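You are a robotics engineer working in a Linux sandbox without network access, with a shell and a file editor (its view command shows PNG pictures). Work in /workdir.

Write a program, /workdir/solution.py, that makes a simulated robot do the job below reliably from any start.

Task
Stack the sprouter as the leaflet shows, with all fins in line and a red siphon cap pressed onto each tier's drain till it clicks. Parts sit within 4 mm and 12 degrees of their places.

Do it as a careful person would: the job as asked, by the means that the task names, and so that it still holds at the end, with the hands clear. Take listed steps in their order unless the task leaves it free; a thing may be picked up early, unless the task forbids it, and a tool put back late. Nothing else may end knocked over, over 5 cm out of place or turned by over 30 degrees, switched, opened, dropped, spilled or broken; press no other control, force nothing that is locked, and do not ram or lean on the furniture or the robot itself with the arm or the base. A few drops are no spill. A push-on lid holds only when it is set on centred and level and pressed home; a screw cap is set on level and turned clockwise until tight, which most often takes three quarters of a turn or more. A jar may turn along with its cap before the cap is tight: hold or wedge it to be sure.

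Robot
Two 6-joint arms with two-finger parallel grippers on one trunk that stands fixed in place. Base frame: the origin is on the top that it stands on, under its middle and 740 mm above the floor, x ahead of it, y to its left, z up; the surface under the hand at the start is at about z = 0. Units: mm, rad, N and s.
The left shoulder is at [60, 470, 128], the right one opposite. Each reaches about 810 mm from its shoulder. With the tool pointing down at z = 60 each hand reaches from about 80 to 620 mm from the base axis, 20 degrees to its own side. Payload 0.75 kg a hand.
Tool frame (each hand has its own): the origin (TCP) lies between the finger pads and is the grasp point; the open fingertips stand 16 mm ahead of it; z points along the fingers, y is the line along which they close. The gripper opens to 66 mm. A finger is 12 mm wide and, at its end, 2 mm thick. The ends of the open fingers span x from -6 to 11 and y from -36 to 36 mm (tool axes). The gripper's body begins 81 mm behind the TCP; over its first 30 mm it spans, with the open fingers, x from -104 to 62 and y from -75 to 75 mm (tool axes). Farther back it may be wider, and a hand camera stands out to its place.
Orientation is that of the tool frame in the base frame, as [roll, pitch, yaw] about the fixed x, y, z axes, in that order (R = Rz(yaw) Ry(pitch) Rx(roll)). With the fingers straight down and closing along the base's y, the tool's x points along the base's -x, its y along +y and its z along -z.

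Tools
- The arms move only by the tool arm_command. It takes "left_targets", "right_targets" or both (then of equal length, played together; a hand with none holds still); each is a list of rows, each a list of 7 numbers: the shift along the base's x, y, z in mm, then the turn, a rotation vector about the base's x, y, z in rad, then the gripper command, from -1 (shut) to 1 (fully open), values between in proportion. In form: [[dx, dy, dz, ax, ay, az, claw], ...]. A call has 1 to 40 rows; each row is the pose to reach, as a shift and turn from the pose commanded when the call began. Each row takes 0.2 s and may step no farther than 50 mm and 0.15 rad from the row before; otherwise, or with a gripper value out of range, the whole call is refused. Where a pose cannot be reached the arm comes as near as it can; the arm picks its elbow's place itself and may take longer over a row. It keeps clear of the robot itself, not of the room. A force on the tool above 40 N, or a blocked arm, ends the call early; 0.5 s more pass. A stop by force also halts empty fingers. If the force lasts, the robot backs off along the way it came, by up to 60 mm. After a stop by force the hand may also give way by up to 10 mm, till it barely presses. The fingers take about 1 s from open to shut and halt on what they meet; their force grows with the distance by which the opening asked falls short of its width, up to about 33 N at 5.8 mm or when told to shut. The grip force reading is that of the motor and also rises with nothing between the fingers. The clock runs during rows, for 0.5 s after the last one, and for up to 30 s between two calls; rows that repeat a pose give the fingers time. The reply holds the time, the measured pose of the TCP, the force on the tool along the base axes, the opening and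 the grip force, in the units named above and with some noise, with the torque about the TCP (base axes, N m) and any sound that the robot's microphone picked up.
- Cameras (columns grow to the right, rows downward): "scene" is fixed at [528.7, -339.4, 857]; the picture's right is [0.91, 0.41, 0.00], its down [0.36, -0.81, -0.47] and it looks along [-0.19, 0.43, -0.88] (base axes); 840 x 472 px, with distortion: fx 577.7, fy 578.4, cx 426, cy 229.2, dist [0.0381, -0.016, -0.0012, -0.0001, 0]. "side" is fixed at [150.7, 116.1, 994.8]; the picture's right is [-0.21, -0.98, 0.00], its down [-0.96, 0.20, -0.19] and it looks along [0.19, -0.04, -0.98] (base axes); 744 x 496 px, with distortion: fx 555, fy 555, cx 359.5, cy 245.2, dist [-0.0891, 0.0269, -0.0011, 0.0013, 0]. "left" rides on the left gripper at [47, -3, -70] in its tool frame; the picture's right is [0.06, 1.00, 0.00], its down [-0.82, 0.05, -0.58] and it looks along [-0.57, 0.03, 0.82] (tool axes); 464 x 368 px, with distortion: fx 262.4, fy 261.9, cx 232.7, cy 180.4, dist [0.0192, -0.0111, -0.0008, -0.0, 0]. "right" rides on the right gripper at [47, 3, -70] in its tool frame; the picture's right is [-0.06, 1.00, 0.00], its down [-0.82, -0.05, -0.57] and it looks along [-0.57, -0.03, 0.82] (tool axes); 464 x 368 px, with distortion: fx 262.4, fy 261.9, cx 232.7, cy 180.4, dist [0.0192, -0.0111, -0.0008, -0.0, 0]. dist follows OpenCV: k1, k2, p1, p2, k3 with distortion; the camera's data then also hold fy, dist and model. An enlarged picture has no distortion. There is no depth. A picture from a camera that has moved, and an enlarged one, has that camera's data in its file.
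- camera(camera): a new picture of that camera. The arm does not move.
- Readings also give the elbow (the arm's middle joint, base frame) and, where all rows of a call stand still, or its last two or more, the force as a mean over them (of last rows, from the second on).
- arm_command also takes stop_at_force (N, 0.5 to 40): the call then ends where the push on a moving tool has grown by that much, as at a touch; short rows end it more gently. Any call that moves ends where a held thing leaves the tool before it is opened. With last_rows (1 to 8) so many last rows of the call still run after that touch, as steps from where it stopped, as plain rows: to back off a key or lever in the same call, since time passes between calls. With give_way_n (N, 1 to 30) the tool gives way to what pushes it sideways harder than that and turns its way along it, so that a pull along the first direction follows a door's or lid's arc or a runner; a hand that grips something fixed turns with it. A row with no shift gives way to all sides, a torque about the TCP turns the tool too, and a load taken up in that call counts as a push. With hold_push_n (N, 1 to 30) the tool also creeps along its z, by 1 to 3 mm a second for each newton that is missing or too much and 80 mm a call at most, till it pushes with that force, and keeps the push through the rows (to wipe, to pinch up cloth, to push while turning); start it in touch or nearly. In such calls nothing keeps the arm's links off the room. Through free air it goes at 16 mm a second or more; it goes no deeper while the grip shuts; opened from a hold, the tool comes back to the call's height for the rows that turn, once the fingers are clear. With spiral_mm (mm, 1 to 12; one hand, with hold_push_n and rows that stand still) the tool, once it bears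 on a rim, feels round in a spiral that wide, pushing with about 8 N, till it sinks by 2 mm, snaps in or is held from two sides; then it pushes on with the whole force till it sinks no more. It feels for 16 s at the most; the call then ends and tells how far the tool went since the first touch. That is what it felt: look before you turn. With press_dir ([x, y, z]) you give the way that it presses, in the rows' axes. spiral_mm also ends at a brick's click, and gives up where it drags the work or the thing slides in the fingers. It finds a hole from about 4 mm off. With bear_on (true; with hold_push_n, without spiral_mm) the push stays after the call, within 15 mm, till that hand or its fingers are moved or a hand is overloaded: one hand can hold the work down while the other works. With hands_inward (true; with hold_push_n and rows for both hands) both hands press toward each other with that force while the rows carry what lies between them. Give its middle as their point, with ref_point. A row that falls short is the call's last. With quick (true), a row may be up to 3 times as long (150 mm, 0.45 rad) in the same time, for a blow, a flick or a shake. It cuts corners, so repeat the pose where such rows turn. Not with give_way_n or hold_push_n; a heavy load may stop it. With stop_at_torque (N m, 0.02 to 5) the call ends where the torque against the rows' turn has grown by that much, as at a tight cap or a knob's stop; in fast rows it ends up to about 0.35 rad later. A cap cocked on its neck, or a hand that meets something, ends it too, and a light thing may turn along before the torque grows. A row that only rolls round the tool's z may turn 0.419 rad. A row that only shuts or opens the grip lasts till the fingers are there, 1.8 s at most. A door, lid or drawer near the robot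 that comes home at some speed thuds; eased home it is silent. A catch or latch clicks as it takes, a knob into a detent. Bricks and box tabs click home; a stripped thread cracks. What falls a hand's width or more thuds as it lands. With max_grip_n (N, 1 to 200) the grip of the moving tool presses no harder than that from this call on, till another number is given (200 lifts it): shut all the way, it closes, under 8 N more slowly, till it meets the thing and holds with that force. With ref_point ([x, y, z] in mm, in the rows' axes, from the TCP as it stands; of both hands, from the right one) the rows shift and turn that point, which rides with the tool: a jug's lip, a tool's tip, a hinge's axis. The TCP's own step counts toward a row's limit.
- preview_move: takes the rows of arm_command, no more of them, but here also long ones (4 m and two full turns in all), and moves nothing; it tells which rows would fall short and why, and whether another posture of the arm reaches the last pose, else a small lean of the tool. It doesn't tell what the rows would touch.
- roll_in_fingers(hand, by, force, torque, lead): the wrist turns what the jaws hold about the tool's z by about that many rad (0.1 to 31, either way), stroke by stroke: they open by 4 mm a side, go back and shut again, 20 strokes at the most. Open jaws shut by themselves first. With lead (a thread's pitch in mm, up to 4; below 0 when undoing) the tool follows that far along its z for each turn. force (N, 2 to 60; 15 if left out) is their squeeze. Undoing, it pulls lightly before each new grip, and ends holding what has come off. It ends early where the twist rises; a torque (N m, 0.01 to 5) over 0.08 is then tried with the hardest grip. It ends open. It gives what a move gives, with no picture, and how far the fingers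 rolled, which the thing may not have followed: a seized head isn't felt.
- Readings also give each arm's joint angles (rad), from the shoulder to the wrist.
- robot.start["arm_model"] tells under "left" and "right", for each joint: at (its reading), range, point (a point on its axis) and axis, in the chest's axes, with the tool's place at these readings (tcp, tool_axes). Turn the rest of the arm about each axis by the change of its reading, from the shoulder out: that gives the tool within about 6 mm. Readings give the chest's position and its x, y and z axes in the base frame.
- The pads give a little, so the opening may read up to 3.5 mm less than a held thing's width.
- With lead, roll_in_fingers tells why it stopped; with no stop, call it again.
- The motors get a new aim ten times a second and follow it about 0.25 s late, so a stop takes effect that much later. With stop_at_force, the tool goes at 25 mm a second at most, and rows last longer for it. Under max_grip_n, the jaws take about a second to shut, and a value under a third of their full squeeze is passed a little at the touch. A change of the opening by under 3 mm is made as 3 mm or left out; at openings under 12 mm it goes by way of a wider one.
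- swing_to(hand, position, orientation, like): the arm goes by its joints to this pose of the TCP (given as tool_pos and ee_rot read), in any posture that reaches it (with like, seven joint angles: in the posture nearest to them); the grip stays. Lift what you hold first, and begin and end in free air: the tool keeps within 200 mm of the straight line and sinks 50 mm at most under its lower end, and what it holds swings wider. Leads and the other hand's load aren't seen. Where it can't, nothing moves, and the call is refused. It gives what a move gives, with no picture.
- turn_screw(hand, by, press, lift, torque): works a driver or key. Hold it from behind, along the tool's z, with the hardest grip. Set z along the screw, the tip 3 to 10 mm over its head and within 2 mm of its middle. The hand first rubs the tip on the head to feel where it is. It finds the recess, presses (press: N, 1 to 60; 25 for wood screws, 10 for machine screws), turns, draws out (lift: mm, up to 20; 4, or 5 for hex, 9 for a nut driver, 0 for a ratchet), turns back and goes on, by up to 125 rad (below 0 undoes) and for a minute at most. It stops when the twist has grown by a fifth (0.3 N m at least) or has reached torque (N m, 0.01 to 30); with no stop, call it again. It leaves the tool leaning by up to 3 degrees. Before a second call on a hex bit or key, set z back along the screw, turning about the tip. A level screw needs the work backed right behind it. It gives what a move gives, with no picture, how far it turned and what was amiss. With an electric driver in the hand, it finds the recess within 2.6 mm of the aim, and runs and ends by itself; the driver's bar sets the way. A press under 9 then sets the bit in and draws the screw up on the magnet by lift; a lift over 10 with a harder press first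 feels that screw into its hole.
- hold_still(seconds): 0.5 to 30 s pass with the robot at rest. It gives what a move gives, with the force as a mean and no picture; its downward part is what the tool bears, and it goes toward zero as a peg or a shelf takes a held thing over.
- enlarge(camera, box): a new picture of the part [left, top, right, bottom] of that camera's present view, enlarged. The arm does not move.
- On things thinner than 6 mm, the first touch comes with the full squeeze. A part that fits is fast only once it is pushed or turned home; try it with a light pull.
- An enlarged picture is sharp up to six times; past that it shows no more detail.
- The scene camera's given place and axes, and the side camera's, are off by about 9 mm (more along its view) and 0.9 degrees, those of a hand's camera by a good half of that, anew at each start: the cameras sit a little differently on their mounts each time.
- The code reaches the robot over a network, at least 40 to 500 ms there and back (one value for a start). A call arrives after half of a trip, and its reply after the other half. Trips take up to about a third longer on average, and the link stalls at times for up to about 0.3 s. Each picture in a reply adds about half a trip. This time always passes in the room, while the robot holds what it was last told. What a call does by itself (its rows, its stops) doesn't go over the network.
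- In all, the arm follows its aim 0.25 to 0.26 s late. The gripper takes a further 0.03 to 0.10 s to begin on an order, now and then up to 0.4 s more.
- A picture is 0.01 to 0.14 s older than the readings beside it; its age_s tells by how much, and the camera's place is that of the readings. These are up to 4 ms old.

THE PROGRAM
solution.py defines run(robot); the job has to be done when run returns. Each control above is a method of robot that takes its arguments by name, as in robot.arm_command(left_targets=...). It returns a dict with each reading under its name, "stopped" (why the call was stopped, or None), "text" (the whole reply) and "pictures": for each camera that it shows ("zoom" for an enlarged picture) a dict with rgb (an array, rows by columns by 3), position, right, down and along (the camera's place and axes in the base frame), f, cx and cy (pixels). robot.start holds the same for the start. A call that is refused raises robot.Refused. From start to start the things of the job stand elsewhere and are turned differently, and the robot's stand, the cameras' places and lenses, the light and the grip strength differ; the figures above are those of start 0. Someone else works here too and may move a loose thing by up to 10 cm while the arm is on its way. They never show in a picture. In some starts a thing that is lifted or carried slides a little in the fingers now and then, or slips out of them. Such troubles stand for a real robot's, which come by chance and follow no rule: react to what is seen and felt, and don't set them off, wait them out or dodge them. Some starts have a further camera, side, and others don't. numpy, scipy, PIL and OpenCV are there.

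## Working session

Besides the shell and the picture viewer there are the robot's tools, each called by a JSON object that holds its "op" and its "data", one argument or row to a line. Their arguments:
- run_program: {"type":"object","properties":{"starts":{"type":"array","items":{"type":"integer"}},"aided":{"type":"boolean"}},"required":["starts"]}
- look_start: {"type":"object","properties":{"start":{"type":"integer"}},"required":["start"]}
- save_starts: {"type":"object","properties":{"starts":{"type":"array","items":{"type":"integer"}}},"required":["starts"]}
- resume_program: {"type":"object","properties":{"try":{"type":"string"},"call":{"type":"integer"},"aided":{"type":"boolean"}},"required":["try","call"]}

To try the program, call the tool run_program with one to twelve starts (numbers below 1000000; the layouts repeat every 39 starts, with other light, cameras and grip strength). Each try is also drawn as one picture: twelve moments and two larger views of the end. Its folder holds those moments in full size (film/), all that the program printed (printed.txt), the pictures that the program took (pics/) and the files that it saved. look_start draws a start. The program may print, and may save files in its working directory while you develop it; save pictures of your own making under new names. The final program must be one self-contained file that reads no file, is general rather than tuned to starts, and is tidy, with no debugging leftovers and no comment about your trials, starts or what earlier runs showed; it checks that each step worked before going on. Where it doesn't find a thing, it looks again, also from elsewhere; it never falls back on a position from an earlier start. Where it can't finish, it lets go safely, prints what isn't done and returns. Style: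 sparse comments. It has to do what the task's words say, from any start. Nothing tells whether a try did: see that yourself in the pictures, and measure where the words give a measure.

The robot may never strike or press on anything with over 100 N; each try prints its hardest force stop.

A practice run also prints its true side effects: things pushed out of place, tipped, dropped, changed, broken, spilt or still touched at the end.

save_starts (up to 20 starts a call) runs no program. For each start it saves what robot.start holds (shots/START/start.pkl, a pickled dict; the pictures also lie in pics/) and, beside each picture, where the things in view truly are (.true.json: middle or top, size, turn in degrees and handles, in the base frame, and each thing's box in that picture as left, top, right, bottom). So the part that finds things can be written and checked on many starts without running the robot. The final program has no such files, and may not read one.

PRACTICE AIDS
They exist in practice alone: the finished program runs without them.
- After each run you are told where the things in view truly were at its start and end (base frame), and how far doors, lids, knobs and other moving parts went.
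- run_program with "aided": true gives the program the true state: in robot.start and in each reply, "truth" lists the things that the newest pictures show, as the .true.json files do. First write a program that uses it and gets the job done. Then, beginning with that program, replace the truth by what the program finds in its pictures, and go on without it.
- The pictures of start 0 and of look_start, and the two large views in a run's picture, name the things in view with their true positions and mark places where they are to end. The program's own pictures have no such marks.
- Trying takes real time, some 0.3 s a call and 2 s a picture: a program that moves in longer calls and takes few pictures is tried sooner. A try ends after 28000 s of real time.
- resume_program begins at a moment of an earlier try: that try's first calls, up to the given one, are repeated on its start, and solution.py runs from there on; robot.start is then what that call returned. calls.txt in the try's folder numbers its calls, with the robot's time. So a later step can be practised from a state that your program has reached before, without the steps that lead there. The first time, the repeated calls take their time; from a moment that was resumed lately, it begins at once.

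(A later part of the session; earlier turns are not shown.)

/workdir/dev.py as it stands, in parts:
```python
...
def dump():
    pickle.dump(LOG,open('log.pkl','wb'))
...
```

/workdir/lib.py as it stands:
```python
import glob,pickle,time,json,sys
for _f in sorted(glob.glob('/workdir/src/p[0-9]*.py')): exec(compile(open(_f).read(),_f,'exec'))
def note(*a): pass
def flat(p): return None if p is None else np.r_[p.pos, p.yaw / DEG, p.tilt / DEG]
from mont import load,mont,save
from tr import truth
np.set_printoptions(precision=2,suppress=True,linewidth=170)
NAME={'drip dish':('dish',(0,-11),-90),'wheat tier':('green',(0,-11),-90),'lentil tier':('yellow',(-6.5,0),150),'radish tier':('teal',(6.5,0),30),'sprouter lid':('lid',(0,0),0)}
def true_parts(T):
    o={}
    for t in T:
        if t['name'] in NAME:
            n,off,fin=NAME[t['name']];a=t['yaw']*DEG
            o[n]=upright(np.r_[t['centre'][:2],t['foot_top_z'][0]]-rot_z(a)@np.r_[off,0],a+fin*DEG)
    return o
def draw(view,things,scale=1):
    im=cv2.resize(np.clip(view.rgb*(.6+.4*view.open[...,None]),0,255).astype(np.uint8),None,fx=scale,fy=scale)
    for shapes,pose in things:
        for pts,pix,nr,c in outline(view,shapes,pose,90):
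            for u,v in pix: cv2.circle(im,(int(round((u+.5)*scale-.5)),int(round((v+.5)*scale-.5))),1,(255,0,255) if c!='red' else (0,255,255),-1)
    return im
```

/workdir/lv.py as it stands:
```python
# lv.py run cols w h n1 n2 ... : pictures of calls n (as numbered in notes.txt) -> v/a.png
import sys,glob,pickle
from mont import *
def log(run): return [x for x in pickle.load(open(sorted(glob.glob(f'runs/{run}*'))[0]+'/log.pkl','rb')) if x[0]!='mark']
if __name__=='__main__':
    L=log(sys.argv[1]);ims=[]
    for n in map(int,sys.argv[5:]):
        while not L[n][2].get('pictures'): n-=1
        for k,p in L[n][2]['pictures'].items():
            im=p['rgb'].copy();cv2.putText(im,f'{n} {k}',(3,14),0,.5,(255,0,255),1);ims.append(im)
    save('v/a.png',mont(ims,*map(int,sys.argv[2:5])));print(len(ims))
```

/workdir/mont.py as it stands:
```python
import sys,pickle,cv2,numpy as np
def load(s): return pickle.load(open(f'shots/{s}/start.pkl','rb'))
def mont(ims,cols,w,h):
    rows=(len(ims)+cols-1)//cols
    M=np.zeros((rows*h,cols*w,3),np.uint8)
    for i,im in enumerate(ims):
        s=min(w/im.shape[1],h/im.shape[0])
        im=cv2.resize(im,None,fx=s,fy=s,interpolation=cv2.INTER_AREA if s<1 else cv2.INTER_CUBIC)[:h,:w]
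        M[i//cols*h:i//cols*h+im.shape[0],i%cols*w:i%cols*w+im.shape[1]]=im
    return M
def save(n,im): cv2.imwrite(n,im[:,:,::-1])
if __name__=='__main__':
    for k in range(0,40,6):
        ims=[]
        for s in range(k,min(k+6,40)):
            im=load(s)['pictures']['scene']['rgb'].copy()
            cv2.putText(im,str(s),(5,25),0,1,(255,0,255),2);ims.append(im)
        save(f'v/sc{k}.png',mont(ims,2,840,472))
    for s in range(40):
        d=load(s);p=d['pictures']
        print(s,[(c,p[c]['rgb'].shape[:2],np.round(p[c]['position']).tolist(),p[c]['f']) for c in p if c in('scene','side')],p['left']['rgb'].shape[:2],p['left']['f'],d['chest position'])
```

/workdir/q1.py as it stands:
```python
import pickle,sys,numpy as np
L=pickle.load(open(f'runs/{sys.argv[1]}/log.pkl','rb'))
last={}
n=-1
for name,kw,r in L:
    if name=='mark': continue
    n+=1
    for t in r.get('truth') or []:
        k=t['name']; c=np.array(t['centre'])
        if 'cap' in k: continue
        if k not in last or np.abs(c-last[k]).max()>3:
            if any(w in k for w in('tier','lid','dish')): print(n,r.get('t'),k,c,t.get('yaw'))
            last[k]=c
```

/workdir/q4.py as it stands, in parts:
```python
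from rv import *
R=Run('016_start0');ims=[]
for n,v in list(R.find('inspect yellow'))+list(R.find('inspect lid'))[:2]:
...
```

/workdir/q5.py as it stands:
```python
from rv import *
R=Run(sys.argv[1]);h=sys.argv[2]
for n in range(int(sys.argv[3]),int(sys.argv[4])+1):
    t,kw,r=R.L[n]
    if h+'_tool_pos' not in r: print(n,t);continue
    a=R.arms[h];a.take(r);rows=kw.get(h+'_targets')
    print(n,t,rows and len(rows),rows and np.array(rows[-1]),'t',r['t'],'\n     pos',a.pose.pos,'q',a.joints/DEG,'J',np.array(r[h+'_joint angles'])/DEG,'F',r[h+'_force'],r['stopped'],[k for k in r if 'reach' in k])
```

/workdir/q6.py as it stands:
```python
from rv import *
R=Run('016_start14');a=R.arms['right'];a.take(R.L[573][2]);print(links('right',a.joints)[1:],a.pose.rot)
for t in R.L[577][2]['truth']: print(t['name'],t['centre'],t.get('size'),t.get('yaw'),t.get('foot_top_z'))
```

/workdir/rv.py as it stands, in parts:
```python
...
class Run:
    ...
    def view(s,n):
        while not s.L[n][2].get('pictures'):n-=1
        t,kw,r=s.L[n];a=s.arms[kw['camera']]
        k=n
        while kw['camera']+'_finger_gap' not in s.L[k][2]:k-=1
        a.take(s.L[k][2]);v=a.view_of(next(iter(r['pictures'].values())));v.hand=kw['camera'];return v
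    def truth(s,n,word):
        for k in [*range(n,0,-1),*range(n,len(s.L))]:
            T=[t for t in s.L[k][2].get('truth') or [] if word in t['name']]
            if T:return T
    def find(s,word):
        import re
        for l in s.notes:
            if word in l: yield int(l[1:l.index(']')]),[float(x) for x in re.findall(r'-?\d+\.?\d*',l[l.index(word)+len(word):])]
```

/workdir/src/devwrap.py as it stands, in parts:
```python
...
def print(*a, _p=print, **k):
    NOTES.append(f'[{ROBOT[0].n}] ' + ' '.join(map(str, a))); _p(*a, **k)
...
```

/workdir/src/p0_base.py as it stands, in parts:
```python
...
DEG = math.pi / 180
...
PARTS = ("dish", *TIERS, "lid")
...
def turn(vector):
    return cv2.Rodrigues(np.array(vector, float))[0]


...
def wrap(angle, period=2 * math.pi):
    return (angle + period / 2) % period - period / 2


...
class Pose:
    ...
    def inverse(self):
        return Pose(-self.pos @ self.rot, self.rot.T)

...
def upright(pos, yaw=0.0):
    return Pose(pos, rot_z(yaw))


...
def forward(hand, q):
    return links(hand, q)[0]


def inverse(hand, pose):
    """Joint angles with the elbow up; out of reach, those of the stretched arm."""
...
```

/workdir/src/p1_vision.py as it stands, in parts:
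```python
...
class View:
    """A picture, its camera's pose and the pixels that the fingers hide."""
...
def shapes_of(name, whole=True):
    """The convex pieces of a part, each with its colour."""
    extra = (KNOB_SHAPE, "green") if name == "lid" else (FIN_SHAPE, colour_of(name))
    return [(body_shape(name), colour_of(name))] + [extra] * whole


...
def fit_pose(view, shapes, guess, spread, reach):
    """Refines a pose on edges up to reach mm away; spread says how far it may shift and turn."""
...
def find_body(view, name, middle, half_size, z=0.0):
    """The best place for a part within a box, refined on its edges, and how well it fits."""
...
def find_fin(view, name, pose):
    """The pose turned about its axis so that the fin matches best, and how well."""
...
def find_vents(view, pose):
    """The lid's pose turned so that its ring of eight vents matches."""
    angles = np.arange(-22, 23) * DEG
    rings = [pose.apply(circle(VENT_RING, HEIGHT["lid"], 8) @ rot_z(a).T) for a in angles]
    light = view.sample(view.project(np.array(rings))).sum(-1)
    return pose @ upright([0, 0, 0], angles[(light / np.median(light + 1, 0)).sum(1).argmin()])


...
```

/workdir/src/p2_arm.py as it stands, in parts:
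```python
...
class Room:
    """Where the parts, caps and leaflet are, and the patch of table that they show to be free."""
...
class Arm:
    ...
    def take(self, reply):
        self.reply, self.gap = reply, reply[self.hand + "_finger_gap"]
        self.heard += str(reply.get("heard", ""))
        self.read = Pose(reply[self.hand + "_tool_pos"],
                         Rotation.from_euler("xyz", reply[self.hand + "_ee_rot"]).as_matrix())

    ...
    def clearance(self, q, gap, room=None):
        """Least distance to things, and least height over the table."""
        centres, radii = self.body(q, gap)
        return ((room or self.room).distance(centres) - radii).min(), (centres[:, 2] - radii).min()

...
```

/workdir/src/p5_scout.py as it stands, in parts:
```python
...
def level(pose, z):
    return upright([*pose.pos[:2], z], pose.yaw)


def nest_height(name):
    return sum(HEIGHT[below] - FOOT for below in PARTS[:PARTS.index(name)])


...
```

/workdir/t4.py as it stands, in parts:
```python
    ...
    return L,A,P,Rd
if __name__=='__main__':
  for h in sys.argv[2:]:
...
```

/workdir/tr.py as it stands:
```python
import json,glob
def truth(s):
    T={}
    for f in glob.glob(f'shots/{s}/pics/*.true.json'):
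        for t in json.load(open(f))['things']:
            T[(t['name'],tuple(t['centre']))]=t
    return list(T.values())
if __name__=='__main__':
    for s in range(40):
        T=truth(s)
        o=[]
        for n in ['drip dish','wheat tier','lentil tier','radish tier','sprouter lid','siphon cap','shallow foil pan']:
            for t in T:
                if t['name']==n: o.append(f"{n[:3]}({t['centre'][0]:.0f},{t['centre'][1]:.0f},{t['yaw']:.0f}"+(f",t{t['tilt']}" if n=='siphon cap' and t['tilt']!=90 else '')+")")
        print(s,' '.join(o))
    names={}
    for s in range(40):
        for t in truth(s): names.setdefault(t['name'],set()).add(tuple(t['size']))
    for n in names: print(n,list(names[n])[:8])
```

View /workdir/v/a.png

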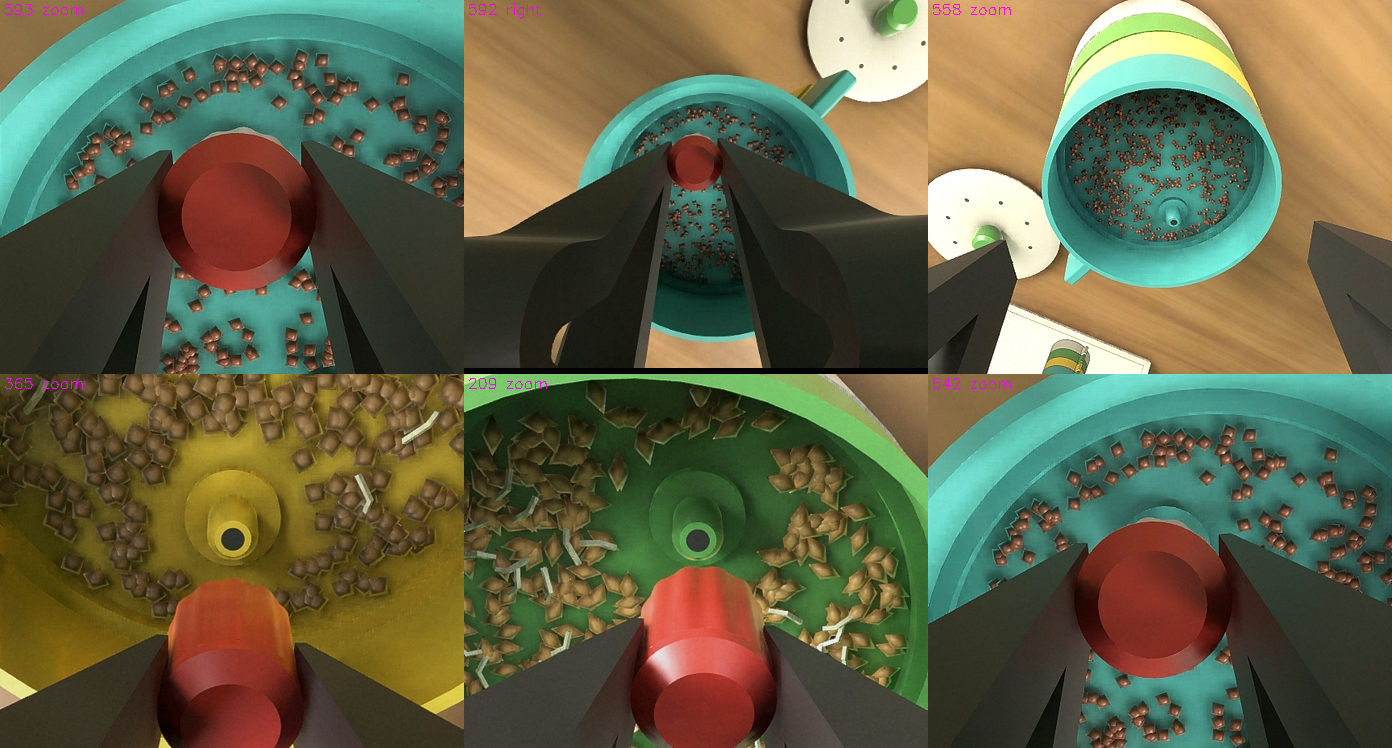

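```bash
cd /workdir; python3 q1.py 016_start15 | grep -i "dish"; sed -n 226,246p runs/016_start15/notes.txt | cut -c1-170
```

```text
0 0.0 drip dish [302.  56.  20.] 84.0
0 0.0 radish tier [212. 300.  21.] 1.0
445 611.0 radish tier [211. 300.  81.] 0.0
448 615.6 radish tier [297.  54. 148.] -37.0
452 618.0 radish tier [297.  54. 135.] -38.0
457 623.2 radish tier [297.  55. 130.] -38.0
458 624.2 radish tier [297.  55. 126.] -38.0
1011 1251.9 drip dish [259.  61.  20.] 45.0
1011 1251.9 radish tier [254.  65. 124.] -78.0
1069 1319.1 drip dish [295.  45.  20.] 83.0
1069 1319.1 radish tier [292.  45. 124.] -34.0
1123 1381.5 drip dish [306.  34.  22.] 99.0
1123 1381.5 radish tier [309.  35. 126.] -13.0
1124 1383.9 drip dish [311.  28.  20.] 108.0
1124 1383.9 radish tier [310.  25. 124.] -3.0
1186 1464.4 drip dish [318.  20.  20.] 120.0
1186 1464.4 radish tier [318.  15. 124.] 13.0
1315 1636.6 drip dish [319.  16.  20.] 123.0
[985] Trying again: the drain is not to be seen.
[990]    spy cap 3 [307.3  85.3 216.1] true [314.0, 85.0, 216.0] -61.0 tilt 0 [203.0, 228.0] gap 16.4
[997]    spy cap 3 [229.4 -19.3  36.7] true [237.0, -20.0, 38.0] -36.0 tilt 2 [25.0, 51.0] gap 16.4
[1008] lowered cap 3 -0.15 [-0.1  2.  -0.2  0.5 -0.2 -0. ]
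[1013] moved teal [247.   72.4 103.  -48.    0. ]
[1014]       end 1.07
[1014] inspect cap 3 [230.3 -15.9  12.5] [-0. -0.  1.] 0.86
[1017] inspect teal [246.7  72.3 103.3 -48.6   0.2] 0.98 1.0
[1017] plan cap 3 right 2.98 [223.8 -19.5  23.4  28.8 156. ] [277.2  78.4 123.   41.4   0. ]
[1024] confirm cap 3 [-0.3 -0.1  0. ] 1.0
[1034] gripped cap 3 16.4 [-0.1  0.3  0.2 -0.   0.5 -0. ]
[1038]    spy cap 3 [229.8 -14.9  92.9] true [237.0, -15.0, 93.0] -37.0 tilt 1 [81.0, 106.0] gap 16.4
[1044]    spy cap 3 [277.5  78.2 167. ] true [284.0, 78.0, 167.0] -25.0 tilt 0 [155.0, 180.0] gap 16.4
[1046] bore None
[1046] Trying again: the drain is not to be seen.
[1051]    spy cap 3 [277.   79.3 227.6] true [284.0, 79.0, 228.0] -24.0 tilt 1 [215.0, 240.0] gap 16.4
[1058]    spy cap 3 [230.2 -16.7  36.2] true [237.0, -17.0, 37.0] -37.0 tilt 0 [24.0, 49.0] gap 16.4
[1066] lowered cap 3 -0.09 [-0.5  0.5 -0.1 -0.1  0.1  0. ]
[1071] moved teal [280.   48.8 103.    0.    0. ]
[1072]       end 1.08
[1072] inspect cap 3 [229.5 -15.4  12.5] [-0. -0.  1.] 0.88
```

```bash
cd /workdir && for s in 1 4 5; do echo == $s; grep -v "press \|spy cap\|inspect cap\| end \|confirm cap\|gripped cap\|lowered cap\|plan cap\|cap spot" runs/016_start$s/notes.txt | cut -c1-150 | grep -B5 "Trying" | grep -v lid | head -60; done
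```

```text
== 1
[59] plan green right 0.58 [193.2 -39.2  32.7 161.1 180. ] [ 311.8   83.8   33.  -178.6    0. ]
[63] confirm green [-1.  -0.1 -0.2] 0.86
[70] gripped green 1.6 [ 0.4 -0.7 -0.5 -0.2 -0.2  0.1]
[73]    spy green [168.6 -99.2  56.8] true [178.0, -97.0, 59.0] 116.0 tilt 0 [37.0, 80.0] gap 1.6
[79]    spy green [310.8  83.5  61.6] true [296.0, 81.0, 59.0] -89.0 tilt 5 [30.0, 89.0] gap 1.6
[81] Trying again: something is in the way of the right hand.
--
[91]    spy green [168.6 -98.1  60.9] true [177.0, -95.0, 57.0] 116.0 tilt 1 [34.0, 79.0] gap 1.6
[97]    spy green [ 167.5 -100.9   45.9] true [177.0, -98.0, 43.0] 116.0 tilt 1 [21.0, 65.0] gap 1.6
[100]    spy green [169.1 -96.2  61.6] true [178.0, -93.0, 59.0] 116.0 tilt 2 [35.0, 83.0] gap 1.6
[106]    spy green [ 167.1 -101.2   45.6] true [176.0, -98.0, 43.0] 116.0 tilt 0 [22.0, 65.0] gap 1.6
[109]    spy green [168.4 -97.7  62.2] true [178.0, -95.0, 60.0] 115.0 tilt 2 [36.0, 84.0] gap 1.6
[111] Trying again: the right arm finds no clear way.
--
[164] inspect green [310.   82.6  32.6 179.9   0.6] 0.99 0.75
[164] placed green [ 0.3 -0.2 -0.4 -0.4  0.6]
[166]    spy green [309.8  82.4  33. ] true [297.0, 80.0, 54.0] -91.0 tilt 0 [33.0, 75.0] gap 66.0
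[238] inspect green [ 310.7   80.8   32.8 -179.7    0.4] 0.99 0.79
[262] bore [ 0.  -0.2  0. ]
[274] Trying again: the cap missed the drain.
--
[372]    spy yellow [312.6  81.8 101.3] true [304.0, 75.0, 122.0] 29.0 tilt 3 [95.0, 148.0] gap 1.6
[384] lowered yellow -0.17 [-0.  -0.2 -0.2 -0.2 -0.1 -0. ]
[389] inspect yellow [ 310.9   78.6   67.3 -179.6    2.2] 0.84 0.76
[389] placed yellow [-0.2  1.8 -0.7  0.3  2.2]
[391]    spy yellow [310.9  78.6  67.3] true [303.0, 75.0, 89.0] 30.0 tilt 0 [68.0, 110.0] gap 65.9
[391] Trying again: the yellow does not sit right.
--
[810] bore [0.4 0.2 0. ]
[901] Trying again: the left arm cannot go straight there.
[928] Trying again: the left arm cannot go straight there.
[937] Trying again: the left arm cannot go straight there.
[1071] Trying again: the left arm cannot go straight there.
[1080] Trying again: the left arm cannot go straight there.
== 4
[47] tied [1.3 0.6] [-0.1 -1.   0.9 -1.   0.7  0.2 -0.2 -0.  -0.9 -3. ]
[47] leaflet [568.  157.    0.    0.8   0. ] 0.57
[50] inspect green [ 285.1  -14.7   -0.6 -153.8    0.5] 1.0 0.96
[53] inspect dish [ 299.7  149.7   -0.2 -179.2    0.2] 0.92 0.54
[53] plan green left 0.19 [322.2  35.5  32.7 146.4 180. ] [ 299.8  149.7   33.  -179.2    0. ]
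[57] Trying again: something is in the way of the left hand.
--
[69] confirm green [-0.7  0.2 -0. ] 0.75
[78] gripped green 1.6 [ 0.   0.9 -1.4  0.4 -0.  -0.4]
[81]    spy green [283.1 -12.   57.5] true [275.0, -20.0, 78.0] -65.0 tilt 1 [55.0, 100.0] gap 1.6
[84]    spy green [302.  146.9  74.6] true [295.0, 144.0, 94.0] -90.0 tilt 1 [71.0, 117.0] gap 1.6
[97] lowered green 7.01 [-1.8  1.2  5.4  0.2  0.2 -0.1]
[97] Trying again: the green does not go home.
--
[147]    spy green [300.3 151.1  74.2] true [293.0, 148.0, 95.0] -89.0 tilt 2 [71.0, 118.0] gap 1.6
[157] lowered green 0.46 [-0.3  0.5  0.6 -0.1 -0.1 -0. ]
[162] inspect green [ 302.3  152.1   32.2 -177.6    2.5] 0.85 0.89
[162] placed green [-1.2  0.5 -0.8  0.3  2.5]
[164]    spy green [302.3 152.1  32.2] true [293.0, 149.0, 54.0] -88.0 tilt 0 [33.0, 75.0] gap 66.0
[164] Trying again: the green does not sit right.
--
[570]    spy teal [298.  152.4 129.5] true [297.0, 151.0, 150.0] 151.0 tilt 3 [124.0, 177.0] gap 1.6
[582] lowered teal 0.03 [ 0.3  0.1  0.1 -0.2 -0.1  0.3]
[587] inspect teal [ 300.4  151.9  102.1 -177.8    2.3] 0.84 0.59
[587] placed teal [-1.5  1.3 -0.9  0.6  2.3]
[589]    spy teal [300.4 151.9 102.1] true [297.0, 152.0, 124.0] 152.0 tilt 0 [103.0, 145.0] gap 65.8
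[589] Trying again: the teal does not sit right.
--
[815] inspect teal [ 299.6  154.   102.4 -178.7    0. ] 0.93 0.78
[841] bore [-0.3  0.5  0. ]
[868] inspect teal [ 299.4  154.7  102.8 -178.6    1.7] 0.99 1.0
[875] Trying again: something is in the way of the left hand.
[883] inspect teal [ 299.6  155.   102.4 -178.6    0.2] 0.88 0.76
[911] inspect teal [ 299.7  155.4  102.5 -178.9    0.6] 0.97 0.71
[942] inspect teal [ 299.7  155.5  102.6 -178.8    0.6] 0.91 0.65
[968] inspect teal [ 299.6  155.5  102.7 -178.9    0.5] 0.91 0.61
[982] Trying again: something is in the way of the left hand.
[990] inspect teal [ 299.8  154.1  102.4 -177.3    4. ] 0.81 0.98
[1005] inspect teal [ 299.3  153.2  101.5 -178.     3.9] 0.98 0.79
[1038] inspect teal [ 299.7  155.2  102.4 -178.6    0.5] 0.94 0.25
[1041] inspect teal [ 300.   154.   102.3 -177.1    4.6] 0.8 0.95
[1058] inspect teal [ 299.8  154.2  102.3 -177.5    3.4] 0.88 1.0
[1086] inspect teal [ 299.8  155.5  102.6 -178.8    0.5] 0.87 0.62
[1109] inspect teal [ 299.9  155.4  102.8 -178.8    0.5] 0.94 0.79
[1131] inspect teal [ 299.7  155.4  102.6 -178.8    0.5] 0.88 0.66
[1159] inspect teal [ 300.   155.4  102.7 -178.8    0.5] 0.98 0.77
[1185] inspect teal [ 299.4  152.5  101.6 -177.7    5.1] 0.98 0.34
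[1188] inspect teal [ 299.7  155.8  102.7 -178.5    0.4] 0.99 0.92
[1202] Trying again: something is in the way of the left hand.
--
[1211] inspect teal [ 299.7  155.2  102.4 -178.6    0.3] 0.97 0.17
[1214] inspect teal [ 299.6  153.8  102.6 -177.     5.2] 0.73 0.86
--
[1244] inspect teal [ 299.5  153.   101.5 -177.7    4.3] 0.98 0.25
[1247] inspect teal [ 300.   153.8  102.5 -177.1    4.8] 0.78 0.91
== 5
[261]    spy yellow [309.1 107.  102.7] true [297.0, 103.0, 124.0] 25.0 tilt 3 [98.0, 150.0] gap 1.6
[273] lowered yellow -0.4 [-0.5 -0.7 -0.4 -0.2  0.1 -0.1]
[278] inspect yellow [306.5 104.2  67.9 176.1   2.8] 0.72 0.74
[278] placed yellow [-1.   2.4 -0.1  0.6  2.8]
[280]    spy yellow [306.5 104.2  67.9] true [293.0, 103.0, 89.0] 25.0 tilt 0 [68.0, 110.0] gap 66.0
[280] Trying again: the yellow does not sit right.
--
[330] confirm yellow [-0.2 -0.1 -0.1] 0.93
[345] gripped yellow 1.6 [-1.7  0.3 -0.1  0.1  0.1  0.2]
[348]    spy yellow [217.   -2.6  56.1] true [205.0, -1.0, 76.0] 1.0 tilt 2 [52.0, 99.0] gap 1.6
[351]    spy yellow [307.5 102.1 106. ] true [295.0, 101.0, 125.0] 25.0 tilt 1 [102.0, 148.0] gap 1.6
[362] lowered yellow 6.6 [-2.5  2.5  9.   0.5  0.4 -0.2]
[362] Trying again: the yellow does not go home.
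--
[449]    spy yellow [302.9 101.8 107.3] true [290.0, 100.0, 128.0] 23.0 tilt 0 [106.0, 149.0] gap 1.6
[459] lowered yellow 0.09 [ 0.8  0.6  0.1 -0.1 -0.2  0.5]
[464] inspect yellow [307.  103.3  67.4 175.1   2.7] 0.79 0.98
[464] placed yellow [-1.8  0.8 -0.6  0.7  2.7]
[466]    spy yellow [307.  103.3  67.4] true [294.0, 103.0, 89.0] 25.0 tilt 0 [68.0, 110.0] gap 66.0
[466] Trying again: the yellow does not sit right.
--
[532]    spy yellow [304.   98.6 110.5] true [291.0, 97.0, 131.0] 24.0 tilt 1 [108.0, 153.0] gap 1.6
[541] lowered yellow -0.01 [ 0.1  0.4 -0.  -0.  -0.   0.2]
[546] inspect yellow [307.3 102.4  67.4 174.6   2.6] 0.8 0.73
[546] placed yellow [-1.2  0.9 -0.6  0.5  2.6]
[548]    spy yellow [307.3 102.4  67.4] true [294.0, 102.0, 89.0] 24.0 tilt 0 [68.0, 110.0] gap 65.8
[548] Trying again: the yellow does not sit right.
--
[598] confirm yellow [-0.4  0.2 -0.1] 0.97
[608] gripped yellow 1.6 [ 0.6 -0.2  0.4 -0.1 -0.4  0.3]
[611]    spy yellow [397.5 213.   61.8] true [386.0, 210.0, 82.0] 28.0 tilt 0 [61.0, 104.0] gap 1.6
[614]    spy yellow [308.7 105.2 105.4] true [297.0, 103.0, 126.0] 25.0 tilt 2 [102.0, 150.0] gap 1.6
[626] lowered yellow 5.1 [-1.8  2.3  6.3  0.4  0.6  0.3]
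[626] Trying again: the yellow does not go home.
--
[677]    spy yellow [310.7 104.4 101.4] true [299.0, 102.0, 122.0] 24.0 tilt 1 [100.0, 145.0] gap 1.6
[688] lowered yellow 4.11 [-1.9  2.2  5.5  0.4  0.5  0. ]
[693] inspect yellow [307.  105.4  68.6 174.1   0.9] 0.97 0.84
[693] placed yellow [-0.4 -0.7  0.6 -0.1  0.9]
[695]    spy yellow [306.6 105.2  68. ] true [294.0, 103.0, 89.0] 24.0 tilt 0 [68.0, 110.0] gap 65.9
[766] Trying again: something is in the way of the left hand.
--
[900] confirm teal [0.6 1.2 0. ] 0.71
[907] gripped teal 2.5 [ 0.4 -0.6  0.   0.2 -0.  -0.2]
[910]    spy teal [232.2 320.5  61. ] true [217.0, 322.0, 78.0] -168.0 tilt 5 [49.0, 107.0] gap 1.9
[914]    spy teal [309.2 103.7 130. ] true [298.0, 110.0, 147.0] 143.0 tilt 6 [117.0, 178.0] gap 1.9
[927] lowered teal 6.62 [ 0.9 -0.3  6.6 -0.3 -0.4 -0.1]
[927] Trying again: the teal does not go home.
--
[1156] inspect teal [307.1 102.7 102.7 173.2   0.6] 0.87 0.52
[1198] Trying again: something is in the way of the left hand.
[1245] inspect teal [307.  102.7 102.8 173.1   0.6] 0.91 0.52
[1270] inspect teal [307.2 102.8 102.9 173.1   0.6] 0.94 0.48
[1301] inspect teal [307.  102.8 103.  173.1   0.7] 0.95 0.51
[1352] inspect teal [307.4 102.  102.4 173.2   2.2] 0.81 0.5
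[1384] Trying again: something is in the way of the left hand.
```

```bash
cd /workdir && python3 q5.py 016_start15 right 1007 1013 | cut -c1-200; python3 - <<'E'
from rv import *
R=Run('016_start15')
for n in range(995,1015):
    T=[t for t in R.L[n][2].get('truth') or [] if 'dish' in t['name']]
    print(n,R.L[n][0],R.L[n][2].get('t'),[(t['centre'],t['yaw']) for t in T], R.L[n][2].get('heard'))
E
cat runs/016_start15/*.txt | grep -i "side eff\|someone\|pushed\|moved by" | head; ls runs/016_start15
```

```text
1007 arm_command 2 [ 4.22 -0.01 -3.41  0.01 -0.   -0.   -1.  ] t 1243.4 
     pos [232.13 -24.89  26.48] q [ 61.65  22.79 102.41  27.29  40.78 115.31] J [ 62.4   23.09   0.   102.1   26.3   38.1  119.69] F [-0.4, 1.0, 4.5] None []
1008 arm_command 2 [-0.01 -0.07 -3.52 -0.   -0.    0.   -1.  ] t 1244.4 
     pos [232.43 -24.44  22.89] q [ 61.65  23.19 102.6   27.71  40.09 114.82] J [ 62.4   23.61   0.   102.22  26.59  37.47 119.29] F [-0.3, 1.4, 3.1] None []
1009 arm_command 3 [ 0.    0.    0.    0.    0.    0.   -0.03] t 1245.8 
     pos [232.2  -25.43  21.95] q [ 61.57  23.27 102.63  27.76  40.32 114.62] J [ 62.4   23.61   0.   102.22  26.53  37.7  119.29] F [-1.9, -1.1, 2.8] None []
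1010 arm_command 5 [ 1.56  2.86 94.74  0.02 -0.01 -0.   -0.03] t 1247.5 
     pos [232.65 -25.63 102.03] q [ 61.59  16.31  96.04  21.82  53.36 122.84] J [ 62.28  16.67   0.    95.63  20.68  50.71 127.43] F [-0.7, -0.6, -5.1] None []
1011 arm_command 18 [-24.69  -6.8   25.33  -0.18  -0.51   1.73   1.  ] t 1251.9 
     pos [214.23 -34.05 139.33] q [68.71 21.97 76.69  4.23 82.02 38.58] J [69.5  22.29  0.   76.2   2.98 79.53 43.09] F [-3.4, -9.7, -2.8] None []
1012 arm_command 3 [-0.54 -1.69  5.37 -0.04 -0.04  0.18  1.  ] t 1253.1 
     pos [213.58 -35.58 145.06] q [69.68 22.75 74.31  1.98 85.35 29.  ] J [70.42 23.09  0.   73.8   0.92 82.79 33.58] F [-3.5, -10.1, -2.1] None []
1013 camera
995 camera None [([302.0, 56.0, 20.0], 84.0), ([300.0, 55.0, 124.0], -34.0)] None
996 enlarge None [([302.0, 56.0, 20.0], 84.0), ([300.0, 55.0, 124.0], -34.0)] None
997 camera None [([302.0, 56.0, 20.0], 84.0), ([300.0, 55.0, 124.0], -34.0)] None
998 arm_command 1234.0 [([302.0, 56.0, 20.0], 84.0), ([300.0, 55.0, 124.0], -34.0)] None
999 arm_command 1235.0 [([302.0, 56.0, 20.0], 84.0), ([300.0, 55.0, 124.0], -34.0)] None
1000 arm_command 1236.1 [([302.0, 56.0, 20.0], 84.0), ([300.0, 55.0, 124.0], -34.0)] None
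1001 arm_command 1237.1 [([302.0, 56.0, 20.0], 84.0), ([300.0, 55.0, 124.0], -34.0)] None
1002 arm_command 1238.2 [([302.0, 56.0, 20.0], 84.0), ([300.0, 55.0, 124.0], -34.0)] None
1003 arm_command 1239.2 [([302.0, 56.0, 20.0], 84.0), ([300.0, 55.0, 124.0], -34.0)] None
1004 arm_command 1240.2 [([302.0, 56.0, 20.0], 84.0), ([300.0, 55.0, 124.0], -34.0)] None
1005 arm_command 1241.3 [([302.0, 56.0, 20.0], 84.0), ([300.0, 55.0, 124.0], -34.0)] None
1006 arm_command 1242.3 [([302.0, 56.0, 20.0], 84.0), ([300.0, 55.0, 124.0], -34.0)] None
1007 arm_command 1243.4 [([302.0, 56.0, 20.0], 84.0), ([300.0, 55.0, 124.0], -34.0)] None
1008 arm_command 1244.4 [([302.0, 56.0, 20.0], 84.0), ([300.0, 55.0, 124.0], -34.0)] None
1009 arm_command 1245.8 [([302.0, 56.0, 20.0], 84.0), ([300.0, 55.0, 124.0], -34.0)] None
1010 arm_command 1247.5 [([302.0, 56.0, 20.0], 84.0), ([300.0, 55.0, 124.0], -34.0)] None
1011 arm_command 1251.9 [([259.0, 61.0, 20.0], 45.0), ([254.0, 65.0, 124.0], -78.0)] None
1012 arm_command 1253.1 [([259.0, 61.0, 20.0], 45.0), ([254.0, 65.0, 124.0], -78.0)] None
1013 camera None [([259.0, 61.0, 20.0], 45.0), ([254.0, 65.0, 124.0], -78.0)] None
1014 enlarge None [([259.0, 61.0, 20.0], 45.0), ([254.0, 65.0, 124.0], -78.0)] None
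calls.txt
film
film.png
log.pkl
notes.txt
pics
printed.txt
solution.py
```

```bash
cd /workdir && cat > q7.py <<'E'
from rv import *
R=Run('016_start15');a=R.arms['right']
room=Room()
for p in PARTS[:4]: room.things[p]=upright([285,59.5,nest_height(p)],-8*DEG)
for n in (1011,1069,1123):
    a.take(R.L[n-1][2]);st=a.read;print(n,R.L[n][0],a.gap)
    for r in R.L[n][1]['right_targets']:
        p=Pose(st.pos+r[:3],turn(r[3:6])@st.rot);q=inverse('right',p)+a.offsets
        print(forward('right',q).pos,q/DEG,np.array(a.clearance(q,32,room)),np.array(a.clearance(q,66,room)))
    break
E
python3 q7.py
```

```text
1011 arm_command 32.2
[226.97 -24.61  96.35] [ 62.51  17.38  95.12  20.64  54.74 118.03] [ 4.36 80.02] [-1.56 79.83]
[225.01 -24.7   97.67] [ 62.99  17.6   94.23  19.46  56.11 113.51] [ 4.45 80.73] [-2.05 80.03]
[223.19 -24.88  99.03] [ 63.47  17.81  93.35  18.28  57.47 108.98] [ 5.26 81.56] [-1.41 80.41]
[221.49 -25.15 100.45] [ 63.94  18.02  92.47  17.12  58.83 104.44] [ 6.97 82.5 ] [-1.5  80.98]
[219.93 -25.49 101.92] [64.42 18.23 91.6  15.96 60.18 99.89] [ 8.28 83.58] [-1.28 81.74]
[218.5  -25.9  103.46] [64.9  18.44 90.73 14.8  61.53 95.34] [ 9.35 84.8 ] [-1.46 82.7 ]
[217.19 -26.38 105.06] [65.37 18.64 89.87 13.66 62.87 90.78] [ 9.96 86.16] [-1.28 83.88]
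[216.   -26.92 106.73] [65.84 18.84 89.02 12.51 64.2  86.22] [ 9.17 87.67] [-1.16 85.27]
[214.92 -27.51 108.48] [66.32 19.04 88.17 11.38 65.53 81.65] [ 9.89 89.33] [-1.3  86.87]
[213.96 -28.15 110.3 ] [66.79 19.23 87.33 10.24 66.86 77.07] [10.26 91.14] [-1.24 88.69]
[213.11 -28.83 112.21] [67.25 19.43 86.49  9.12 68.18 72.48] [10.76 93.1 ] [ 0.49 90.73]
[212.35 -29.55 114.2 ] [67.72 19.62 85.66  8.   69.5  67.9 ] [11.96 95.22] [ 3.63 92.97]
[211.69 -30.31 116.29] [68.18 19.8  84.83  6.88 70.81 63.3 ] [13.8  97.48] [ 7.5  95.42]
[211.12 -31.1  118.46] [68.64 19.99 84.01  5.77 72.12 58.71] [16.22 99.88] [11.94 98.06]
[210.63 -31.92 120.73] [69.1  20.17 83.18  4.66 73.43 54.11] [ 19.14 102.43] [ 15.21 100.88]
[210.21 -32.76 123.09] [69.56 20.35 82.37  3.56 74.74 49.5 ] [ 22.48 105.12] [ 18.55 103.88]
[209.87 -33.63 125.56] [70.01 20.53 81.55  2.47 76.05 44.9 ] [ 26.15 107.93] [ 24.3  107.04]
[209.58 -34.52 128.12] [70.46 20.71 80.74  1.38 77.36 40.29] [ 29.7  110.87] [ 29.61 110.33]
```

```bash
cd /workdir
python3 - <<'E'
import sys
sys.argv=['x']
from lv import *
ims=[]
for run,ns in (('016_start0',(313,520)),('016_start4',(162,587,1041)),('016_start5',(278,464,1156)),('016_start1',(389,))):
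    L=log(run)
    for n in ns:
        while not L[n][2].get('pictures'): n-=1
        im=next(iter(L[n][2]['pictures'].values()))['rgb'].copy();cv2.putText(im,f'{run} {n}',(3,14),0,.5,(255,0,255),1);ims.append(im)
save('v/a.png',mont(ims,3,464,374))
E
```

```text
(no output)
```

View /workdir/v/a.png

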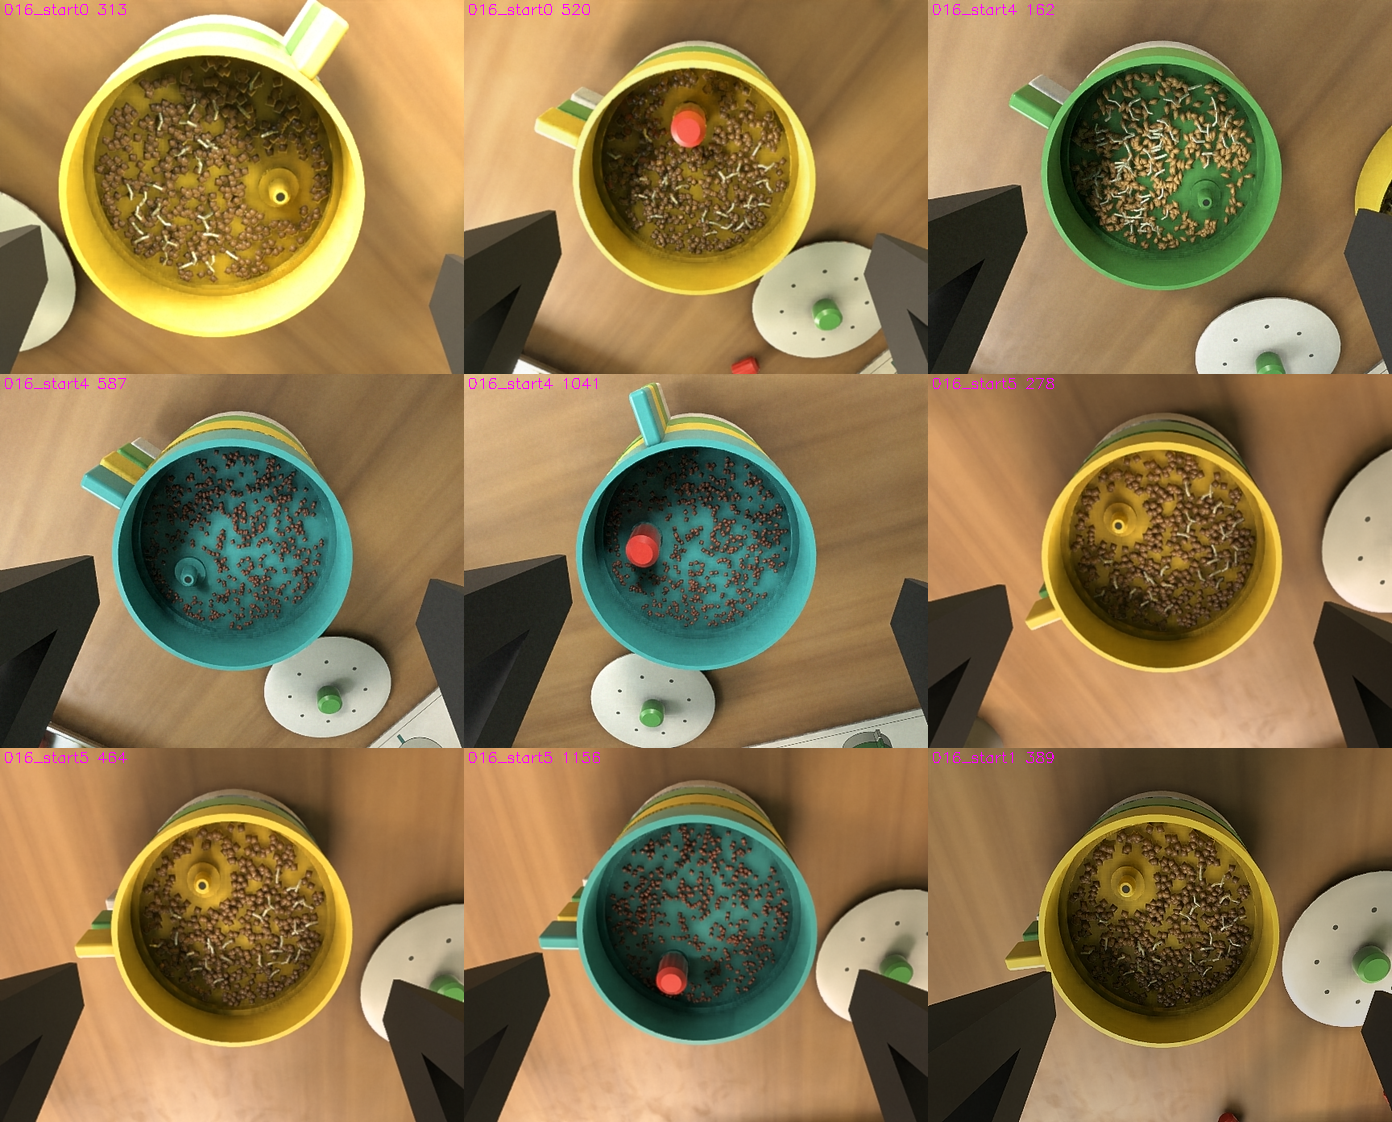

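```bash
cd /workdir && python3 - <<'E'
import sys
sys.argv=['x']
from lv import *
ims=[]
for run,ns in (('016_start14',(425,429)),('016_start4',(80,83,569)),('016_start5',(260,913)),('016_start1',(72,78))):
    L=log(run)
    for n in ns:
        while not L[n][2].get('pictures'): n-=1
        im=next(iter(L[n][2]['pictures'].values()))['rgb'].copy();cv2.putText(im,f'{run} {n}',(3,14),0,.5,(255,0,255),1);ims.append(im)
save('v/a.png',mont(ims,3,464,368))
E
```

```text
(no output)
```

View /workdir/v/a.png

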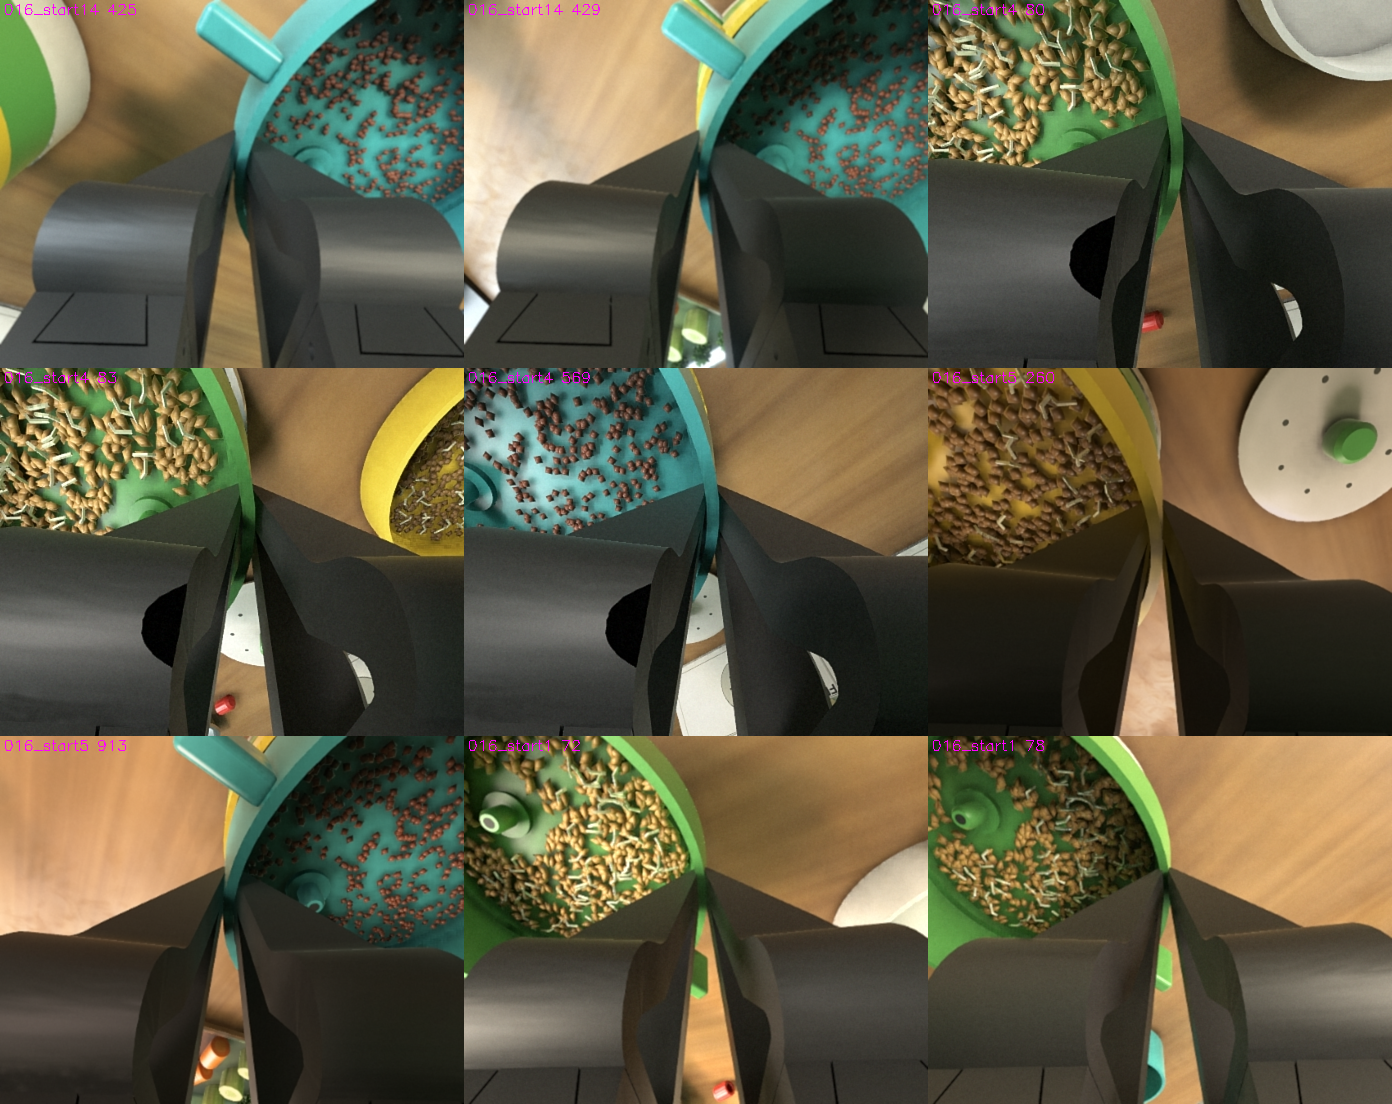

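```bash
cd /workdir
cat > mkset.py <<'E'
# collects zoomed inspection views with truth -> set.pkl
from rv import *
import os
out=[]
for run in sys.argv[1:]:
    R=Run(run)
    for name,word in (('dish','dish'),('green','wheat'),('yellow','lentil'),('teal','radish'),('lid','lid')):
        for tag in ('inspect','confirm'):
            for n,v in R.find(f'{tag} {name}'):
                V=R.view(n)
                if V.hand not in R.cal: continue
                T=R.truth(n,word)
                if not T: continue
                out.append(dict(run=run,n=n,tag=tag,name=name,vals=v,view=V.__dict__,truth=T[0]))
for o in out:
    for k in ('pose','tool'): o['view'][k]=(o['view'][k].pos,o['view'][k].rot)
    o['view']['rgb']=o['view']['rgb'].astype(np.float16);o['view']['open']=o['view']['open'].astype(np.uint8)
pickle.dump(out,open('set.pkl','wb'));print(len(out))
E
python3 mkset.py 016_start0 016_start1 016_start4 016_start5 016_start14 016_start15
cat > t6.py <<'E'
from lib import *
S=pickle.load(open('set.pkl','rb'))
def getview(o):
    v=View.__new__(View);v.__dict__.update(o['view']);v.pose=Pose(*v.pose);v.tool=Pose(*v.tool);v.rgb=v.rgb.astype(np.float32);v.open=v.open.astype(np.float32);return v
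if __name__=='__main__':
    rows=[];ims=[]
    for o in S:
        if o['tag']!='inspect':continue
        name=o['name'];V=getview(o);t=o['truth'];tp=true_parts([t])[name];v=o['vals']
        if t['tilt']>0: continue
        z=t['foot_top_z'][0]
        pose=upright([v[0],v[1],z])
        pose,fit0=find_body(V,name,pose.pos,(9,9),z)
        if pose is None: print('none',o['run'],o['n']);continue
        pose=level(pose,z);swing=.05*(name!='lid')
        pose,fin=(find_vents(V,pose),1) if name=='lid' else find_fin(V,name,pose)
        seen,fit=fit_pose(V,shapes_of(name),pose,[3,3,4,.06,.06,swing],4)
        yaw=wrap(seen.yaw-tp.yaw,math.pi/4 if name=='lid' else 2*math.pi)/DEG
        rows.append((PARTS.index(name),z>0,seen.pos[2]-z,seen.tilt/DEG,yaw,fit,fin,seen.pos[2]-z+64*seen.tilt))
        if seen.tilt>1.5*DEG or abs(seen.pos[2]-z)>1.8 or abs(yaw)>3 or fit<.6:
            print(o['run'],o['n'],name,z,np.array(rows[-1][2:]))
            im=draw(V,[(shapes_of(name),seen)]);cv2.putText(im,f"{o['run']} {o['n']}",(3,14),0,.5,(255,0,255),1);ims.append(im)
    A=np.array(rows)
    for k in range(5):
        for s in (0,1):
            B=A[(A[:,0]==k)&(A[:,1]==s)]
            if len(B):print(PARTS[k],s,len(B),'mean',B[:,2:].mean(0),'sd',B[:,2:].std(0),'max',B[:,[3,7]].max(0))
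    if ims:save('v/a.png',mont(ims[:9],3,464,374))
E
python3 t6.py | tail -12
```

```text
350
016_start5 1406 lid 0.0 [1.25 1.69 0.   0.59 1.   3.14]
016_start14 259 yellow 0.0 [0.82 1.69 0.62 0.93 0.87 2.71]
016_start14 358 yellow 68.0 [ 0.45  1.86 -0.28  0.91  0.64  2.53]
016_start14 414 yellow 68.0 [ 0.25  1.96 -0.02  0.89  0.96  2.44]
dish 0 10 mean [-0.36  0.99  0.84  0.96  0.85  0.74] sd [0.34 0.87 0.79 0.03 0.16 1.01] max [2.75 2.62]
green 0 10 mean [-0.33  0.41  0.25  0.96  0.92  0.13] sd [0.43 0.15 0.45 0.04 0.09 0.51] max [0.64 1.25]
green 1 32 mean [-0.22  1.04  0.27  0.92  0.8   0.94] sd [0.42 1.03 0.64 0.07 0.21 1.02] max [5.06 4.44]
yellow 0 16 mean [0.65 1.29 0.45 0.88 0.84 2.09] sd [0.48 0.62 0.45 0.04 0.22 0.66] max [2.23 2.99]
yellow 1 36 mean [0.01 1.4  2.56 0.82 0.76 1.57] sd [ 0.96  0.83 14.72  0.13  0.19  1.2 ] max [3.01 3.14]
teal 0 13 mean [-0.24  1.22  0.24  0.93  0.74  1.12] sd [0.39 2.03 0.69 0.04 0.23 1.98] max [8.1  7.82]
teal 1 67 mean [-0.16  1.13  0.34  0.9   0.7   1.1 ] sd [0.74 1.6  1.   0.09 0.22 1.31] max [8.02 5.05]
lid 0 64 mean [1.09 1.58 0.16 0.61 1.   2.86] sd [0.75 0.6  0.41 0.04 0.   1.38] max [2.46 4.86]
```

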